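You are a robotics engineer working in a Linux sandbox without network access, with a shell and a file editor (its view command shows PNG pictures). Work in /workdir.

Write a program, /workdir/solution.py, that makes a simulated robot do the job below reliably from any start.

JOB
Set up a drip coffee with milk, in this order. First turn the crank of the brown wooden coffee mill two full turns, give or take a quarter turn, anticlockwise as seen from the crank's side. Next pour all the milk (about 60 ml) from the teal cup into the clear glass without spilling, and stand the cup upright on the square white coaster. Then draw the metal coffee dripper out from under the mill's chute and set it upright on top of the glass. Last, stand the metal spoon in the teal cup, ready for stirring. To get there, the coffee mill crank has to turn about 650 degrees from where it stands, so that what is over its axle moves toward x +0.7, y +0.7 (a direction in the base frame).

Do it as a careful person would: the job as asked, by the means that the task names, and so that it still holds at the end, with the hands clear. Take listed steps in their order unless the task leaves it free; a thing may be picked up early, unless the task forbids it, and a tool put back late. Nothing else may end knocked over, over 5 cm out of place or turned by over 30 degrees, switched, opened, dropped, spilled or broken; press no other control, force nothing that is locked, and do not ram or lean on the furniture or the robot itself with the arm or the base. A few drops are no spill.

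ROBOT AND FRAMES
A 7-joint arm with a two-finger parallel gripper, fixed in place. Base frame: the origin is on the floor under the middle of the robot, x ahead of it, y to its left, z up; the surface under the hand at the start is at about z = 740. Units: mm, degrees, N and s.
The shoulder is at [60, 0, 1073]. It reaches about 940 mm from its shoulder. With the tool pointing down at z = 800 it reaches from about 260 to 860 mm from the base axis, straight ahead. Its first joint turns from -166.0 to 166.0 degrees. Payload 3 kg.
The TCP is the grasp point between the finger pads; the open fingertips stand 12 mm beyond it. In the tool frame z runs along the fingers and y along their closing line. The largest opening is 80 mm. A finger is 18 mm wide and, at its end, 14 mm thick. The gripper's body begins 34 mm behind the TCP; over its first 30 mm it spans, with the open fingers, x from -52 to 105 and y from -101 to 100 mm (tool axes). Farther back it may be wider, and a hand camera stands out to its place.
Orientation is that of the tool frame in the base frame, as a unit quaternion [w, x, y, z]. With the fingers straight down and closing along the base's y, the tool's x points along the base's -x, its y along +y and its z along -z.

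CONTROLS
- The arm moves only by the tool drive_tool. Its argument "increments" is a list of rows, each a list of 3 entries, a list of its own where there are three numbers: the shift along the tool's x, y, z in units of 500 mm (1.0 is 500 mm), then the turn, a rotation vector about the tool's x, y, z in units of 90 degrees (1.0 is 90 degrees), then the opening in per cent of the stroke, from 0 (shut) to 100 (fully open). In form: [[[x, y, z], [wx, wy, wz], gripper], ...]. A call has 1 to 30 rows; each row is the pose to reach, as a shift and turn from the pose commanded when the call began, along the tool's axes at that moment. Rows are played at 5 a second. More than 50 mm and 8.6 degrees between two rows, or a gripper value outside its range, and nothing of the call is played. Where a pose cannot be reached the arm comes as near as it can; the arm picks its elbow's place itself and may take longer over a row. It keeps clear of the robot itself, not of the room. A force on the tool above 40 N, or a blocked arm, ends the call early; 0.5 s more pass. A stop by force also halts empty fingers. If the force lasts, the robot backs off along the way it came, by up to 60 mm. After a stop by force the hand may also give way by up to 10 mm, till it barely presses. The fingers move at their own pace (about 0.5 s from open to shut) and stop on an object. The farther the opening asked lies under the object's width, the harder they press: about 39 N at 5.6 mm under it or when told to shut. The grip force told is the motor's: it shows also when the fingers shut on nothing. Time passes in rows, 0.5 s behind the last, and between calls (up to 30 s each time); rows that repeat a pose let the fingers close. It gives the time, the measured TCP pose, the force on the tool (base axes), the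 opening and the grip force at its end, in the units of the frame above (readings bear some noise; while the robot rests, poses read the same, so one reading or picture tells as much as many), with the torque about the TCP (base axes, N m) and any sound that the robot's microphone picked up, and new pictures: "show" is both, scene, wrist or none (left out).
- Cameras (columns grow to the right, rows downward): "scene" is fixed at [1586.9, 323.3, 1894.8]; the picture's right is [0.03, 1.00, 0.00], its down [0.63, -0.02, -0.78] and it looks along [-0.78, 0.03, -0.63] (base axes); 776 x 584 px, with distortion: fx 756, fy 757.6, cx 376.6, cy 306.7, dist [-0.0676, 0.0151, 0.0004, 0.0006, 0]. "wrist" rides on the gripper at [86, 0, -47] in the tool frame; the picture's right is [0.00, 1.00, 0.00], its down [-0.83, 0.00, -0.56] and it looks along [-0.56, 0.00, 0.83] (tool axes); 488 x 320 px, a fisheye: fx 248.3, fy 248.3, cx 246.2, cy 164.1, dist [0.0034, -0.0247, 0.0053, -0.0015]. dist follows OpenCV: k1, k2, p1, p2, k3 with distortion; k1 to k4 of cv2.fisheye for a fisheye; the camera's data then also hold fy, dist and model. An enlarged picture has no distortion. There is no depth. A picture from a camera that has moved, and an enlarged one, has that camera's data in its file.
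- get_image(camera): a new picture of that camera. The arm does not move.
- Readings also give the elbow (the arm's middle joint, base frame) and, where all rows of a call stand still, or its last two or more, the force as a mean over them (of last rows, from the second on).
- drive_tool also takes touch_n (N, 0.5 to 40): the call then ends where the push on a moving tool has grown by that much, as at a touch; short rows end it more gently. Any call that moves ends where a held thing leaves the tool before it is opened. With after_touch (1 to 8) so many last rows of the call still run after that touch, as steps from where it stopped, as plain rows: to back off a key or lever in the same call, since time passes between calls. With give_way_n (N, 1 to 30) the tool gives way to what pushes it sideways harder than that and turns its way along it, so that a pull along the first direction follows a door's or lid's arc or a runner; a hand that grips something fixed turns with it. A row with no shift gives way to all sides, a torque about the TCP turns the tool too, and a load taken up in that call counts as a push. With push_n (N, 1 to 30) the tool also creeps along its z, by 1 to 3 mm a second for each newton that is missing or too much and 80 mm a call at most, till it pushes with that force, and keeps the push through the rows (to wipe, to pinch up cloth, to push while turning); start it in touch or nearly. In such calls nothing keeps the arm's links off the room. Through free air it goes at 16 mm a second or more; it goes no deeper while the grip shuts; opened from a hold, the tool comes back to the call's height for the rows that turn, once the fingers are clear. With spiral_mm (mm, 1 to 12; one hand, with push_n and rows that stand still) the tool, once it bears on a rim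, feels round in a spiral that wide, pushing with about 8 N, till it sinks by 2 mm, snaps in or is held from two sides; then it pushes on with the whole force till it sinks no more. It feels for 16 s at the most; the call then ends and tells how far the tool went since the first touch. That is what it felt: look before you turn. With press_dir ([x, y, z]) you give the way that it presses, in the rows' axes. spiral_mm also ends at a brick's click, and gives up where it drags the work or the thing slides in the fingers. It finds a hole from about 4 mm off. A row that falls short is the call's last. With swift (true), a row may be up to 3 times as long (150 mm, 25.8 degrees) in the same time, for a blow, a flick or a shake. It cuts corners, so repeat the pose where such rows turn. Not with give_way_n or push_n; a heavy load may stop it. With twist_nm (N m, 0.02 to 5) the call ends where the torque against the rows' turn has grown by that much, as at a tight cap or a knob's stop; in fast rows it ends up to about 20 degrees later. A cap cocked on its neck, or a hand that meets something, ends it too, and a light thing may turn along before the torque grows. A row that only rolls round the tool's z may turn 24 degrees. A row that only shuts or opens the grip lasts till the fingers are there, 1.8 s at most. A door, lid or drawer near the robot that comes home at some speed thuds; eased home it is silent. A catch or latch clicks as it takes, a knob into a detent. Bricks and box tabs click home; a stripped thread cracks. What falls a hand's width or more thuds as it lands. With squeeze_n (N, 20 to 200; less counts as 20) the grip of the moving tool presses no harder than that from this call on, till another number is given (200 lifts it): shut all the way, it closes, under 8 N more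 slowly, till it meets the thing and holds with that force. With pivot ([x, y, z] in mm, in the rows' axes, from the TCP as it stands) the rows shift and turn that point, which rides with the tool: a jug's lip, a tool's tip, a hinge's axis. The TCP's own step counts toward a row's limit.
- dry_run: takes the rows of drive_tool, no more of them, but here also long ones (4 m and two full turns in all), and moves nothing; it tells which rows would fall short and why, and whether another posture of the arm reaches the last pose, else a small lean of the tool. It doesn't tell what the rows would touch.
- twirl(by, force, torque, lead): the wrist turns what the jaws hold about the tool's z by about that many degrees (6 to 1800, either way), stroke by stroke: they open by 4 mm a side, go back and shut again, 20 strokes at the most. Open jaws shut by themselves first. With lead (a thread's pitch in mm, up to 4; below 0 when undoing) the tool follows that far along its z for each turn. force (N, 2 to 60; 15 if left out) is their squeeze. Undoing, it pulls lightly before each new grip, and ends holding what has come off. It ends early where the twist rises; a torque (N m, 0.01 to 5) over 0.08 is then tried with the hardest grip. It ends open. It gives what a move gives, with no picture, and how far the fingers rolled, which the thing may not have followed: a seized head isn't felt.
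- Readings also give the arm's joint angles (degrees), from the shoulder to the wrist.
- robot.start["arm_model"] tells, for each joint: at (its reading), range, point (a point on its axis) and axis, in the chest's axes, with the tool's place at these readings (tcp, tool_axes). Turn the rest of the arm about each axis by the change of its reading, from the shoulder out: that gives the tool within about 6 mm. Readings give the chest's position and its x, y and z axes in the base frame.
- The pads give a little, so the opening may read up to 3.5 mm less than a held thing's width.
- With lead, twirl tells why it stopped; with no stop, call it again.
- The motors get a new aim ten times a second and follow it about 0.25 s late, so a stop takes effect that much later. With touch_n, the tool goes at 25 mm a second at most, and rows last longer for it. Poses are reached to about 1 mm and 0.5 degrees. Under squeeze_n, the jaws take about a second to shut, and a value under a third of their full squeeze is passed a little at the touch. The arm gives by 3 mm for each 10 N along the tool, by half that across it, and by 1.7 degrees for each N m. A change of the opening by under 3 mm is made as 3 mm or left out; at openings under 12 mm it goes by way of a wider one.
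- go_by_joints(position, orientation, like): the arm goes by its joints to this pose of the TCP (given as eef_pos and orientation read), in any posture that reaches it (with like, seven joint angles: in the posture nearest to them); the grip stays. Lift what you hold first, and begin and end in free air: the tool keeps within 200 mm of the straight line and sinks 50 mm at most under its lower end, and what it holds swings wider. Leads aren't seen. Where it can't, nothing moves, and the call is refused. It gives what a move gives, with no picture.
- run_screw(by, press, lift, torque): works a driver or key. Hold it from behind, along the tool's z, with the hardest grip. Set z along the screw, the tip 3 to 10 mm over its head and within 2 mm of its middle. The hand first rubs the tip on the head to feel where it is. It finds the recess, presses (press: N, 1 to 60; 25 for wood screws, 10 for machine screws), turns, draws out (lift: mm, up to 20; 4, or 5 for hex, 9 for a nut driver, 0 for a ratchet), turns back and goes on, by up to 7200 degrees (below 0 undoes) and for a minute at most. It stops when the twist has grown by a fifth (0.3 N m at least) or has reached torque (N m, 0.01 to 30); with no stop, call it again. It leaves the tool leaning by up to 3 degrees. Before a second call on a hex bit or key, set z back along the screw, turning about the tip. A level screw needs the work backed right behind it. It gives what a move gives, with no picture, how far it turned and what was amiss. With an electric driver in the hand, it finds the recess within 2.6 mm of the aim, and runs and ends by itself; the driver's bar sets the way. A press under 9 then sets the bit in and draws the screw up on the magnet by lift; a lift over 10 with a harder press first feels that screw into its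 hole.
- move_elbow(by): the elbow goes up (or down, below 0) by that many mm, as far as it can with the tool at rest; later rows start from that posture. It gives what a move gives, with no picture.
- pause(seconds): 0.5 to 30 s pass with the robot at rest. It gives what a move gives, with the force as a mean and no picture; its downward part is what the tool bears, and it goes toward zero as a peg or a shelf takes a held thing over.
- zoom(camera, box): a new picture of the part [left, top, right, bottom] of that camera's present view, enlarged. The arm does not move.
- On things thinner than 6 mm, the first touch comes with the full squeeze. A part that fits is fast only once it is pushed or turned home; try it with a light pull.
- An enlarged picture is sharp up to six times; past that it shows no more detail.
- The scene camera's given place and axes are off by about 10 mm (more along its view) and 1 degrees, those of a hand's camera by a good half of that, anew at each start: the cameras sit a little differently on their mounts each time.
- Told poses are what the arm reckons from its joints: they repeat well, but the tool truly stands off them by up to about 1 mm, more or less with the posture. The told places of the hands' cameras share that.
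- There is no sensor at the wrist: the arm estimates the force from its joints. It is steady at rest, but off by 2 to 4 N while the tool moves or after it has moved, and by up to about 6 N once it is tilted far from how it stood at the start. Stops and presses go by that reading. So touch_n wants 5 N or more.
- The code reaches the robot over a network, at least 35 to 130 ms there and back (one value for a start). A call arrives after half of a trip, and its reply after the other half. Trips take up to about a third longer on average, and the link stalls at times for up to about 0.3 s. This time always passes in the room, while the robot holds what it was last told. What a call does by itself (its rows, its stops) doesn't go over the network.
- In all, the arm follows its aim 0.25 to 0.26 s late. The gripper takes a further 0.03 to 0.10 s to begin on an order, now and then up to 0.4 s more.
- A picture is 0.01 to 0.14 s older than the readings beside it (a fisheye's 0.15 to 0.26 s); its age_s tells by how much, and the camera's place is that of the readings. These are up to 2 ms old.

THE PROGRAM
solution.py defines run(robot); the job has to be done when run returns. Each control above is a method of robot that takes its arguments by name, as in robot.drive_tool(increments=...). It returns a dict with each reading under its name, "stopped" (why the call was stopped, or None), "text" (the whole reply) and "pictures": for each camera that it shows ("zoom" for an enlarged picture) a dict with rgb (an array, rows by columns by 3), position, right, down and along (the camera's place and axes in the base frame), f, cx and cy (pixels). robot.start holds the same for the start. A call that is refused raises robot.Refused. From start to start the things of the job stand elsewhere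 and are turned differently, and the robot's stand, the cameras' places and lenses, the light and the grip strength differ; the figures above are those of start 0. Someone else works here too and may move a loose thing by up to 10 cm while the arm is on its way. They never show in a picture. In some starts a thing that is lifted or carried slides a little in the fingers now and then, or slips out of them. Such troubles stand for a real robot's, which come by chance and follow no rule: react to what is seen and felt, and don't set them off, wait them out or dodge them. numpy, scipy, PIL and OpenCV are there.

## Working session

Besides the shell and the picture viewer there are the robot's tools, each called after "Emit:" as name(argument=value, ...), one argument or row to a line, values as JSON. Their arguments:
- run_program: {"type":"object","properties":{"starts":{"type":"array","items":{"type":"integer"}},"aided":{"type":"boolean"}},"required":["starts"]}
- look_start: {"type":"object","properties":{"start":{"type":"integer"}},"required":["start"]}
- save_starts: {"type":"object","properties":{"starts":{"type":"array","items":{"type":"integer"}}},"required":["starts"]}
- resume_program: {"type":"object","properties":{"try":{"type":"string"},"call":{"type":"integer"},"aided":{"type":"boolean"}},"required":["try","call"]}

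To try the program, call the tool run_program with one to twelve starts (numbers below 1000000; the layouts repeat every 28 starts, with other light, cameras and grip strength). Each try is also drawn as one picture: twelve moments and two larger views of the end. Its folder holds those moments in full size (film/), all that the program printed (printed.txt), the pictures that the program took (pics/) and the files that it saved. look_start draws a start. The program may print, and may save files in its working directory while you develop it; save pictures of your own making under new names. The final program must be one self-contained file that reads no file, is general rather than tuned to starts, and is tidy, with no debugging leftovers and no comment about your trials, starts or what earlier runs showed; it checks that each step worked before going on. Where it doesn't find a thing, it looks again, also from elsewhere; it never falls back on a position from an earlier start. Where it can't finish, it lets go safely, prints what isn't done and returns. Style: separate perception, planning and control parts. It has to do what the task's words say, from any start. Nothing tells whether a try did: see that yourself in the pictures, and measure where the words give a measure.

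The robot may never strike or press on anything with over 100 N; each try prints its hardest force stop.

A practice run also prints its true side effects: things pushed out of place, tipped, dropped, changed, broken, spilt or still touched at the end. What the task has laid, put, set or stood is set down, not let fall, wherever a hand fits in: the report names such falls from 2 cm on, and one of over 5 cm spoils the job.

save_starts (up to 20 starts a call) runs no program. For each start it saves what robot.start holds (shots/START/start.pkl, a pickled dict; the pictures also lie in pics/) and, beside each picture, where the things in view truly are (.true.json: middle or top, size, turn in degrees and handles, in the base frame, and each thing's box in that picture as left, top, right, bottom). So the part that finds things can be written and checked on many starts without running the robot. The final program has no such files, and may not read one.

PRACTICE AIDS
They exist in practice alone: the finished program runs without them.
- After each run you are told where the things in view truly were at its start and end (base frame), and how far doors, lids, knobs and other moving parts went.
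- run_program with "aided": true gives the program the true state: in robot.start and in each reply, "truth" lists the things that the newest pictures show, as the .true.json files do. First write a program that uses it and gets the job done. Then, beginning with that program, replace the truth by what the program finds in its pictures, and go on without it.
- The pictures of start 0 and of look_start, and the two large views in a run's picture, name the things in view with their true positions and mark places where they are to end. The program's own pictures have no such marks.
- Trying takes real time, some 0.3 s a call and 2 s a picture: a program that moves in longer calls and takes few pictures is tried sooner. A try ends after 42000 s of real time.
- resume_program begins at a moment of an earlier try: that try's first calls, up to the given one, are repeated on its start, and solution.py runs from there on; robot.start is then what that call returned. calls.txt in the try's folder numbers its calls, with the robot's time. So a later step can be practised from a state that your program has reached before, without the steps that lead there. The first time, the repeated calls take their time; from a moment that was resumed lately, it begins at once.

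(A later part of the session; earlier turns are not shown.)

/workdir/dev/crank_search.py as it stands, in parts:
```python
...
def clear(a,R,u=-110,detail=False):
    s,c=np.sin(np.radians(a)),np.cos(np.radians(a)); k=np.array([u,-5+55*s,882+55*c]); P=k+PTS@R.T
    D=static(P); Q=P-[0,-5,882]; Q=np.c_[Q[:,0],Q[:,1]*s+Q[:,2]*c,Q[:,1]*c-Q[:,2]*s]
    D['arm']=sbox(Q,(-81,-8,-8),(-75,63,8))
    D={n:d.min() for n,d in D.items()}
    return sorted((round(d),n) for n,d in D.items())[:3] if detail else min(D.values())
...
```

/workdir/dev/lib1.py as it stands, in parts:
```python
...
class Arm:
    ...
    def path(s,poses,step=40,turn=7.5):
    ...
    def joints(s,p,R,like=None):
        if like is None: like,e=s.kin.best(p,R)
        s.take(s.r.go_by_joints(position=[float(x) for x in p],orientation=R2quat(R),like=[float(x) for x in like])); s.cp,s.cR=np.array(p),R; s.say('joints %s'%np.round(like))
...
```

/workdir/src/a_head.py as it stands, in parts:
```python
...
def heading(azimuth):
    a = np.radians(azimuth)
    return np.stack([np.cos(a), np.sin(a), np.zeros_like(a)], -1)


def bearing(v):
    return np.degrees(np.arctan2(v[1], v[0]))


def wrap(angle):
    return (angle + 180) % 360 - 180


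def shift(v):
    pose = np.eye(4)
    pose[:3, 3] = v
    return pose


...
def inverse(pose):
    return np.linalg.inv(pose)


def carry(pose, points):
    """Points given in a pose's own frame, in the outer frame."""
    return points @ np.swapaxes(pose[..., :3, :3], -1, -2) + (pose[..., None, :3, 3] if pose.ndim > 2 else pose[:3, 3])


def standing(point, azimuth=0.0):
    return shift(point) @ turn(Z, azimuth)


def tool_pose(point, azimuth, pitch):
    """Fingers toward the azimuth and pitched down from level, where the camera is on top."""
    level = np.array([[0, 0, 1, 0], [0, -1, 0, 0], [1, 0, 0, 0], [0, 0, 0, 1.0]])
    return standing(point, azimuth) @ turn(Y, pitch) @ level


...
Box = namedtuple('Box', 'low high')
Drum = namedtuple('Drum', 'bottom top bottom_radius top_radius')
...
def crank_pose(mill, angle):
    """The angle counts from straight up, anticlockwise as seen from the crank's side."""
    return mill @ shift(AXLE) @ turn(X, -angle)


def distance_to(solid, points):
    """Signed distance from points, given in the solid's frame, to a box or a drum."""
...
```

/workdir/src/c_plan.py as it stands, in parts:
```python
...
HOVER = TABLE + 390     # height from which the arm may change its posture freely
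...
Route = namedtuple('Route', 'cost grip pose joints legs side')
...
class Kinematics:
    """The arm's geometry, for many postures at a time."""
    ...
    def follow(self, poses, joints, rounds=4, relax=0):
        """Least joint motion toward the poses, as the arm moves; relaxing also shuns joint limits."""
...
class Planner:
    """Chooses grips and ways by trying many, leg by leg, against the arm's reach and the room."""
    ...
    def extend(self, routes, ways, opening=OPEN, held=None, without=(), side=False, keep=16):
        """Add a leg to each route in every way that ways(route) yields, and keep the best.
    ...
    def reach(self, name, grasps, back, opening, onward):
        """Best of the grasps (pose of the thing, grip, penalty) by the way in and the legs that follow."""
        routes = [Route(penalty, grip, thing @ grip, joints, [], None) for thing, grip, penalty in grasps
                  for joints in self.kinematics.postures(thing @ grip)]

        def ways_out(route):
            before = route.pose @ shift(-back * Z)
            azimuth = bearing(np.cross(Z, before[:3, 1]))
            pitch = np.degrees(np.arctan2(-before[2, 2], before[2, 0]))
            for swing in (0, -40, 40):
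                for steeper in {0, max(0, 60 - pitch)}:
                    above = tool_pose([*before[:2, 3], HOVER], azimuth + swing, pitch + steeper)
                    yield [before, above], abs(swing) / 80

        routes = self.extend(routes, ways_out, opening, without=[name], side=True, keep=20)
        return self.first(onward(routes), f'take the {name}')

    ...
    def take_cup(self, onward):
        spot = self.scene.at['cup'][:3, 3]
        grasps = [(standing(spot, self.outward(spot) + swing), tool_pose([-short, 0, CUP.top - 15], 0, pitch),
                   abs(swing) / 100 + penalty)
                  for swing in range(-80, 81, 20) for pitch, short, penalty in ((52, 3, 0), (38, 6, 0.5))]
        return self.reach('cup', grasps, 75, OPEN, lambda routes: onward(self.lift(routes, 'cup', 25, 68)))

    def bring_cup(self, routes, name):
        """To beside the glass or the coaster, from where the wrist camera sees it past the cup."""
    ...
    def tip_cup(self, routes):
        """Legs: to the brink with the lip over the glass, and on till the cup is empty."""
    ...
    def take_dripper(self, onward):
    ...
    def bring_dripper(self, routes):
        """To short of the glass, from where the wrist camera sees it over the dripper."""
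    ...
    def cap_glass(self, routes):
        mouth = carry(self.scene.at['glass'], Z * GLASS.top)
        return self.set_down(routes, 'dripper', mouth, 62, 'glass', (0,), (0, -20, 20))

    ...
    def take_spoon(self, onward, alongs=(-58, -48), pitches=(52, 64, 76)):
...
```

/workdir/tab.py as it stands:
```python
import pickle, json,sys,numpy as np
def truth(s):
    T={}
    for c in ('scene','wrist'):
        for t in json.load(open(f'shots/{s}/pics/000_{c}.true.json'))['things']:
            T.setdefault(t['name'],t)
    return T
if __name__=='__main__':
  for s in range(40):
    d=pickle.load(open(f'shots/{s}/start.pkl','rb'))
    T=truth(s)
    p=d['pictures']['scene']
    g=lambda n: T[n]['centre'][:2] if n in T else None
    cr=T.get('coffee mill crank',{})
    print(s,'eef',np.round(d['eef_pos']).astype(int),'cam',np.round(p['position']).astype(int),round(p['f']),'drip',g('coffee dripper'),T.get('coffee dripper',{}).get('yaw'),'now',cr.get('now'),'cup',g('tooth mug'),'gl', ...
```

```bash
cd /workdir; cat > dev/truthscene.py <<'E'
def true_pose(t, name):
    c = np.array(t['centre'], float); z = t['foot_top_z'][0]
    return standing([c[0], c[1], z], t['yaw'])
NAMES = {'cup': 'tooth mug', 'glass': 'glass', 'coaster': 'blank coaster', 'dripper': 'coffee dripper', 'spoon': 'spoon'}
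class ModelClutter:
    def __init__(s, mill):
        s.inv = inverse(mill).astype(np.float32)
        s.S = [((-310,45),Drum(118,192,101,101)),((0,0),Box((-228,33,160),(-213,58,225))),((0,0),Box((-340,-125,116),(-280,-45,196))),((-241,-24),Drum(0,120,14,14)),
               ((-70,115),Drum(0,80,42,42)),((-70,214),Drum(0,80,42,42)),((0,0),Box((58,85,0),(96,330,32))),((0,0),Box((185,270,0),(275,450,14))),((0,0),Box((215,330,0),(245,440,290))),
               ((0,0),Box((480,-105,0),(810,155,100))),((600,25),Drum(100,180,95,95)),((0,0),Box((575,-115,150),(625,165,175)))]
    def distance(s, P):
        L = carry(s.inv, P)
        return np.min([distance_to(so, L - np.float32([c[0], c[1], 0])) for c, so in s.S], 0)
class TrueScene:
    def __init__(s, T):
        s.at = {n: true_pose(T[m], n) for n, m in NAMES.items()}
        s.at['mill'] = s.at['dripper'] @ shift([0, 15, -12]); s.at['crank'] = crank_pose(s.at['mill'], 70)
        s.clutter = ModelClutter(s.at['mill'])
E
cat > dev/plantest.py <<'E'
import sys,time,pickle; sys.path.insert(0,'/workdir')
from tab import truth
for f in ('src/a_head.py','src/c_plan.py','dev/truthscene.py'): exec(open('/workdir/'+f).read())
np.set_printoptions(suppress=True,linewidth=200)
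def desc(P,sc):
    L=inverse(sc.at['mill'])@P
    return '(%d,%d,%d|az%d p%d)'%(*L[:3,3],wrap(bearing(np.cross(Z,L[:3,1]))-90),np.degrees(np.arctan2(-L[2,2],L[2,0])))
def show(tag,r,sc,t0):
    print('  %-7s cost %.1f %.1fs'%(tag,r.cost,time.time()-t0),'in',' '.join(desc(p,sc) for p in r.side[0]) if r.side else '',r.side[1].round().astype(int) if r.side else '','->',' '.join(desc(l[-1],sc) for l in r.legs),r.joints.round().astype(int))
for s in map(int,sys.argv[2:]):
    d=pickle.load(open(f'/workdir/shots/{s}/start.pkl','rb')); sc=TrueScene(truth(s)); sc.at['crank']=crank_pose(sc.at['mill'],35)
    pl=Planner(Kinematics(d),sc); print(s)
    if 'c' in sys.argv[1]:
      try:
        t0=time.time(); r=pl.take_cup(lambda rs: pl.tip_cup(pl.bring_cup(rs,'glass'))); show('cup',r,sc,t0)
        t0=time.time(); q,_,_=pl.kinematics.follow(r.legs[-1][0][None],r.joints[None],20); r=Route(0,r.grip,r.pose,r.joints,[],None)._replace()
      except Trouble as e: print('  FAIL',e)
    sc.at['cup']=sc.at['coaster']@shift(4*Z)
    if 'd' in sys.argv[1]:
      try:
        t0=time.time(); r=pl.take_dripper(lambda rs: pl.cap_glass(pl.bring_dripper(rs))); show('drip',r,sc,t0)
      except Trouble as e: print('  FAIL',e)
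    sc.at['dripper']=sc.at['glass']@shift(95*Z)
    if 's' in sys.argv[1]:
      try:
        t0=time.time(); r=pl.take_spoon(pl.bring_spoon); show('spoon',r,sc,t0)
      except Trouble as e: print('  FAIL',e)
E
python dev/plantest.py cds 0 4 6 24
```

```text
0
  cup     cost 5.1 2.0s in (114,-150,144|az-53 p52) (114,-150,390|az-53 p52) [ 73 -38   2 151 -40  67 -82] -> (151,-122,110|az-53 p52) (164,10,200|az-107 p52) (255,-18,147|az-107 p157) [  12   22    8  130   70   71 -150]
  drip    cost 7.2 1.3s in (0,-71,71|az0 p4) (0,-71,390|az0 p4) [  82  -27   -4  156 -132   47  -37] -> (0,-25,76|az0 p4) (0,-106,81|az0 p4) (151,-127,181|az-47 p4) (262,-26,176|az-47 p4) (221,-63,169|az-47 p4) [  75   13   -9  154 -109   79  -12]
  FAIL no clear way to take the spoon
4
  cup     cost 4.6 2.1s in (328,54,144|az-101 p52) (328,54,390|az-101 p52) [-79 -12   7 129 -42  59 -85] -> (373,45,110|az-101 p52) (102,209,200|az-93 p52) (197,202,147|az-93 p157) [-114   54   44   95   24   77 -127]
  FAIL no clear way to take the dripper
  spoon   cost 11.3 0.5s in (235,-114,83|az-90 p76) (235,-114,390|az-90 p76) [ -74  -48   -5  154  -17   68 -118] -> (252,-114,40|az-90 p76) (169,10,259|az-75 p152) (203,19,178|az-75 p152) [ -62   26  -26  116   37  101 -165]
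6
  cup     cost 4.8 2.2s in (326,-43,144|az-79 p52) (326,-43,390|az-79 p52) [ 35 -18   6 135 -41  60 -84] -> (371,-35,110|az-79 p52) (150,-28,200|az-53 p52) (227,28,147|az-53 p157) [  12   48   21   86   25  102 -144]
  drip    cost 9.3 1.3s in (0,-71,71|az0 p4) (0,-71,390|az0 p4) [  82  -27   -4  156 -132   47  -37] -> (0,-25,76|az0 p4) (0,-106,81|az0 p4) (236,-119,181|az-43 p4) (234,29,176|az-23 p4) (212,-20,169|az-23 p4) [  71   12  -14  155 -143   74   -6]
  spoon   cost 4.8 0.6s in (198,-115,72|az-90 p52) (198,-115,390|az-90 p52) [ 51 -24  10 138 -33  79 -65] -> (241,-115,41|az-90 p52) (190,203,269|az-105 p128) (214,196,201|az-105 p128) [  31   36    7   91   42   57 -108]
24
  cup     cost 6.4 1.4s in (174,-124,131|az36 p38) (174,-124,390|az36 p38) [ 28 -32  -2 152  63  45  83] -> (140,-77,110|az36 p38) (410,134,200|az59 p38) (327,188,149|az111 p147) [ 79  77 -57  93  51  -9  67]
  drip    cost 36.2 1.2s in (-9,-71,71|az-10 p4) (-9,-71,390|az-10 p4) [  76  -24  -11  153 -135   47  -37] -> (-1,-24,76|az-10 p4) (48,-106,81|az-10 p4) (334,37,181|az-35 p3) (310,185,176|az-35 p3) (278,140,169|az-35 p3) [  59   39  -25  109 -142   49   -7]
  spoon   cost 1.7 0.7s in (198,-115,72|az-90 p52) (198,-115,390|az-90 p52) [ 40 -18   6 133 -39  70 -74] -> (241,-115,41|az-90 p52) (404,61,269|az135 p128) (387,44,201|az135 p128) [ 54  27 -36 123 -18  -1  43]
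```

```bash
cd /workdir; python - <<'E'
import re
s=open('src/c_plan.py').read()
old=s[s.index("            for swing in (0, -40, 40):\n                for steeper"):s.index("        routes = self.extend(routes, ways_out")]
new='''            for swing, aside in ((0, 0), (-40, 0), (40, 0), (-35, 70), (35, -70), (-60, 140), (60, -140)):
                spot = before[:3, 3] + aside * heading(azimuth + 90)
                for steeper in {0, max(0, 60 - pitch)}:
                    beside = tool_pose(spot, azimuth + (swing if aside else 0), pitch)
                    above = tool_pose([*spot[:2], HOVER], azimuth + swing, pitch + steeper)
                    yield [before, beside, above], abs(swing) / 80 + abs(aside) / 70

'''
s=s.replace(old,new)
open('src/c_plan.py','w').write(s)
s=open('dev/plantest.py').read()
s=s.replace("for s in map(int","""_ext=Planner.extend
def ext(self,*a,**k):
    r=_ext(self,*a,**k); trace.append('%d:%.1f'%(len(r),r[0].cost if r else -1)); return r
Planner.extend=ext; trace=[]
for s in map(int""").replace("r.joints.round().astype(int))\n","r.joints.round().astype(int),' '.join(trace)); trace.clear()\n",1).replace("print('  FAIL',e)","print('  FAIL',e,trace); trace.clear()")
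open('dev/plantest.py','w').write(s)
E
python dev/plantest.py d `seq 0 27` | cut -c1-330
```

```text
0
  drip    cost 7.2 1.6s in (0,-71,71|az0 p4) (0,-71,71|az0 p4) (0,-71,390|az0 p4) [  82  -27   -4  156 -132   47  -37] -> (0,-25,76|az0 p4) (0,-106,81|az0 p4) (151,-127,181|az-47 p4) (262,-26,176|az-47 p4) (221,-63,169|az-47 p4) [  75   13   -9  154 -109   79  -12] 16:2.5 16:2.7 16:4.3 18:7.0 9:7.2 6:7.2
1
  FAIL no clear way to take the dripper ['12:5.1', '6:5.6', '16:8.1', '9:12.0', '0:-1.0', '0:-1.0']
2
  FAIL no clear way to take the dripper ['18:3.3', '16:3.9', '16:5.7', '3:10.0', '1:12.0', '0:-1.0']
3
  drip    cost 11.9 1.6s in (-9,-71,71|az-10 p4) (-78,-58,71|az-45 p4) (-78,-58,390|az-45 p4) [ 92 -13  -6 145 -91  85 -48] -> (-1,-24,76|az-10 p4) (-4,-105,81|az-35 p4) (202,-103,181|az-59 p4) (240,40,176|az-39 p4) (205,-2,169|az-39 p4) [  72   18  -31  148 -142   67   -3] 18:4.1 16:4.5 16:6.2 8:9.8 3:10.3 3:11.9
4
  FAIL no clear way to take the dripper ['5:45.6', '5:58.9', '16:86.4', '0:-1.0', '0:-1.0', '0:-1.0']
5
  drip    cost 13.1 1.4s in (-9,-71,71|az-10 p4) (-78,-58,71|az-45 p4) (-78,-58,390|az-45 p4) [ 74  -8  17 139 -85  86 -48] -> (-1,-24,76|az-10 p4) (-4,-105,81|az-35 p4) (73,-133,181|az-50 p4) (191,-40,176|az-30 p4) (163,-87,169|az-30 p4) [  58    6   -5  166 -140   79   -5] 11:4.0 11:4.4 16:6.1 9:8.9 6:12.4 3:13.1
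6
  drip    cost 9.3 1.6s in (0,-71,71|az0 p4) (0,-71,71|az0 p4) (0,-71,390|az0 p4) [  82  -27   -4  156 -132   47  -37] -> (0,-25,76|az0 p4) (0,-106,81|az0 p4) (236,-119,181|az-43 p4) (234,29,176|az-23 p4) (212,-20,169|az-23 p4) [  71   12  -14  155 -143   74   -6] 18:2.5 16:2.7 16:4.3 18:7.8 6:8.8 3:9.3
7
  drip    cost 13.2 1.4s in (0,-71,71|az0 p4) (0,-71,71|az0 p4) (0,-71,390|az0 p4) [  91  -29    0  158 -119   55  -43] -> (0,-24,76|az0 p4) (-99,-94,81|az0 p4) (75,-179,181|az-25 p4) (142,-44,176|az-5 p3) (136,-99,169|az-5 p3) [  85    2   -1  173 -136   82   -4] 9:2.5 9:3.0 16:4.6 20:6.7 3:8.8 3:13.2
8
  FAIL no clear way to take the dripper ['18:4.0', '16:4.4', '16:6.1', '6:13.0', '3:15.7', '0:-1.0']
9
  drip    cost 7.7 1.5s in (0,-71,71|az0 p4) (0,-71,71|az0 p4) (0,-71,390|az0 p4) [  86  -21   -1  151 -125   51  -39] -> (0,-25,76|az0 p4) (100,-94,81|az0 p4) (247,12,181|az-38 p4) (233,160,176|az-18 p4) (215,108,169|az-18 p4) [  73   25  -16  132 -145   62   -8] 18:2.5 16:2.6 16:4.3 5:7.0 4:7.5 2:7.7
10
  FAIL no clear way to take the dripper ['9:4.0', '9:4.2', '16:6.1', '4:9.3', '0:-1.0', '0:-1.0']
11
  drip    cost 43.7 1.5s in (0,-71,72|az0 p7) (0,-71,72|az0 p7) (0,-71,390|az0 p7) [  89  -34  -20  159 -137   43  -43] -> (0,-25,74|az0 p7) (50,-106,79|az0 p7) (253,-7,179|az-24 p7) (201,133,174|az-24 p7) (178,83,170|az-24 p7) [  83   24  -32  135 -143   56   -4] 18:2.8 16:3.1 16:4.8 2:17.8 2:20.0 1:43.7
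12
  FAIL no clear way to take the dripper ['15:3.9', '15:4.1', '16:5.8', '6:8.6', '3:40.0', '0:-1.0']
13
  FAIL no clear way to take the dripper ['18:4.0', '16:4.4', '16:6.1', '6:12.8', '3:16.4', '0:-1.0']
14
  drip    cost 28.4 1.5s in (0,-71,71|az0 p4) (-69,-71,71|az-35 p4) (-69,-71,390|az-35 p4) [ 86 -15  14 147 -84  85 -48] -> (0,-24,76|az0 p4) (47,-106,81|az-25 p4) (260,-42,181|az-26 p3) (212,99,176|az-26 p3) (188,50,169|az-26 p3) [  65   14  -12  152 -144   72   -6] 18:3.9 16:4.1 16:5.8 2:14.2 1:18.4 1:28.4
15
  drip    cost 9.6 1.3s in (-9,-71,71|az-10 p4) (-78,-58,71|az-45 p4) (-78,-58,390|az-45 p4) [ 79   4  12 126 -87  89 -50] -> (-1,-24,76|az-10 p4) (-1,-106,81|az-10 p4) (79,-152,181|az-43 p4) (185,-45,176|az-23 p4) (163,-95,169|az-23 p4) [  69    9  -11  160 -142   76   -5] 10:3.3 10:3.8 16:5.7 20:8.4 6:9.5 3:9.6
16
  FAIL no clear way to take the dripper ['18:4.1', '16:4.8', '16:6.6', '17:8.6', '3:10.1', '0:-1.0']
17
  drip    cost 8.0 1.2s in (0,-71,71|az0 p4) (0,-71,71|az0 p4) (0,-71,390|az0 p4) [  85  -14   -5  144 -130   49  -37] -> (0,-25,76|az0 p4) (50,-106,81|az0 p4) (173,-71,181|az-17 p3) (217,71,176|az-17 p3) (201,19,169|az-17 p3) [  75   21  -15  139 -145   66   -7] 15:2.4 14:2.6 16:4.3 12:7.5 6:7.8 3:8.0
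18
  FAIL no clear way to take the dripper ['18:4.1', '16:4.5', '16:6.6', '3:38.8', '0:-1.0', '0:-1.0']
19
  drip    cost 51.1 1.3s in (-9,-71,71|az-10 p4) (-78,-58,71|az-45 p4) (-78,-58,390|az-45 p4) [ 90 -10  18 142 -73  98 -47] -> (-1,-24,76|az-10 p4) (45,-105,81|az-35 p4) (283,14,181|az-29 p3) (242,158,176|az-29 p3) (215,110,169|az-29 p3) [  62   15  -12  149 -144   71   -7] 15:4.0 15:4.2 16:6.1 1:47.3 1:50.7 1:51.1
20
  drip    cost 24.6 1.6s in (-9,-71,71|az-10 p4) (-78,-58,71|az-45 p4) (-78,-58,390|az-45 p4) [ 74  -8  17 139 -85  86 -48] -> (-1,-24,76|az-10 p4) (48,-106,81|az-10 p4) (327,7,181|az-37 p4) (306,156,176|az-37 p4) (273,112,169|az-37 p4) [  55   28  -18  127 -145   59   -8] 18:4.0 16:4.4 16:6.1 6:22.2 9:24.4 5:24.6
21
  FAIL no clear way to take the dripper ['16:4.0', '16:4.4', '16:6.1', '3:21.4', '0:-1.0', '0:-1.0']
22
  drip    cost 15.5 1.6s in (-9,-71,71|az-10 p4) (-78,-58,71|az-45 p4) (-78,-58,390|az-45 p4) [ 74  -8  17 139 -85  86 -48] -> (-1,-24,76|az-10 p4) (-4,-105,81|az-35 p4) (205,-167,181|az-55 p4) (234,-21,176|az-35 p3) (202,-66,169|az-35 p3) [  55    8   -8  161 -142   77   -6] 16:4.0 16:4.4 16:6.1 15:9.7 6:11.4 3:15.5
23
  drip    cost 8.6 1.6s in (0,-71,71|az0 p4) (0,-71,71|az0 p4) (0,-71,390|az0 p4) [  92  -34  -22  160 -140   48  -41] -> (0,-25,76|az0 p4) (47,-106,81|az-25 p4) (218,-71,181|az-35 p3) (304,50,176|az-35 p3) (273,5,169|az-35 p3) [  76   18  -32  148 -142   67   -2] 18:2.8 16:3.1 16:4.8 13:8.3 9:8.5 6:8.6
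24
  drip    cost 36.2 1.4s in (-9,-71,71|az-10 p4) (-78,-58,71|az-45 p4) (-78,-58,390|az-45 p4) [ 80  -1   6 132 -89  85 -49] -> (-1,-24,76|az-10 p4) (48,-106,81|az-10 p4) (334,37,181|az-35 p3) (310,185,176|az-35 p3) (278,140,169|az-35 p3) [  59   39  -25  109 -142   49   -7] 16:4.0 16:4.4 16:6.1 4:34.4 6:36.0 4:36.2
25
  drip    cost 8.8 1.6s in (-9,-71,71|az-10 p4) (-78,-58,71|az-45 p4) (-78,-58,390|az-45 p4) [ 80  -1   6 132 -89  85 -49] -> (-1,-24,76|az-10 p4) (-1,-106,81|az-10 p4) (173,-116,181|az-35 p4) (261,5,176|az-35 p4) (228,-39,169|az-35 p4) [  65   17  -23  147 -143   68   -5] 16:4.0 16:4.4 16:6.1 17:8.3 6:8.6 5:8.8
26
  drip    cost 7.3 1.4s in (0,-71,71|az0 p4) (0,-71,71|az0 p4) (0,-71,390|az0 p4) [  82  -27   -4  156 -132   47  -37] -> (0,-25,76|az0 p4) (0,-106,81|az0 p4) (113,-159,181|az-42 p4) (214,-48,176|az-42 p4) (177,-89,169|az-42 p4) [  79   11   -5  157 -107   81  -11] 10:2.5 10:2.7 16:4.3 15:7.0 9:7.2 6:7.3
27
  FAIL no clear way to take the dripper ['9:4.2', '9:4.6', '16:6.7', '6:10.1', '3:16.1', '0:-1.0']
```

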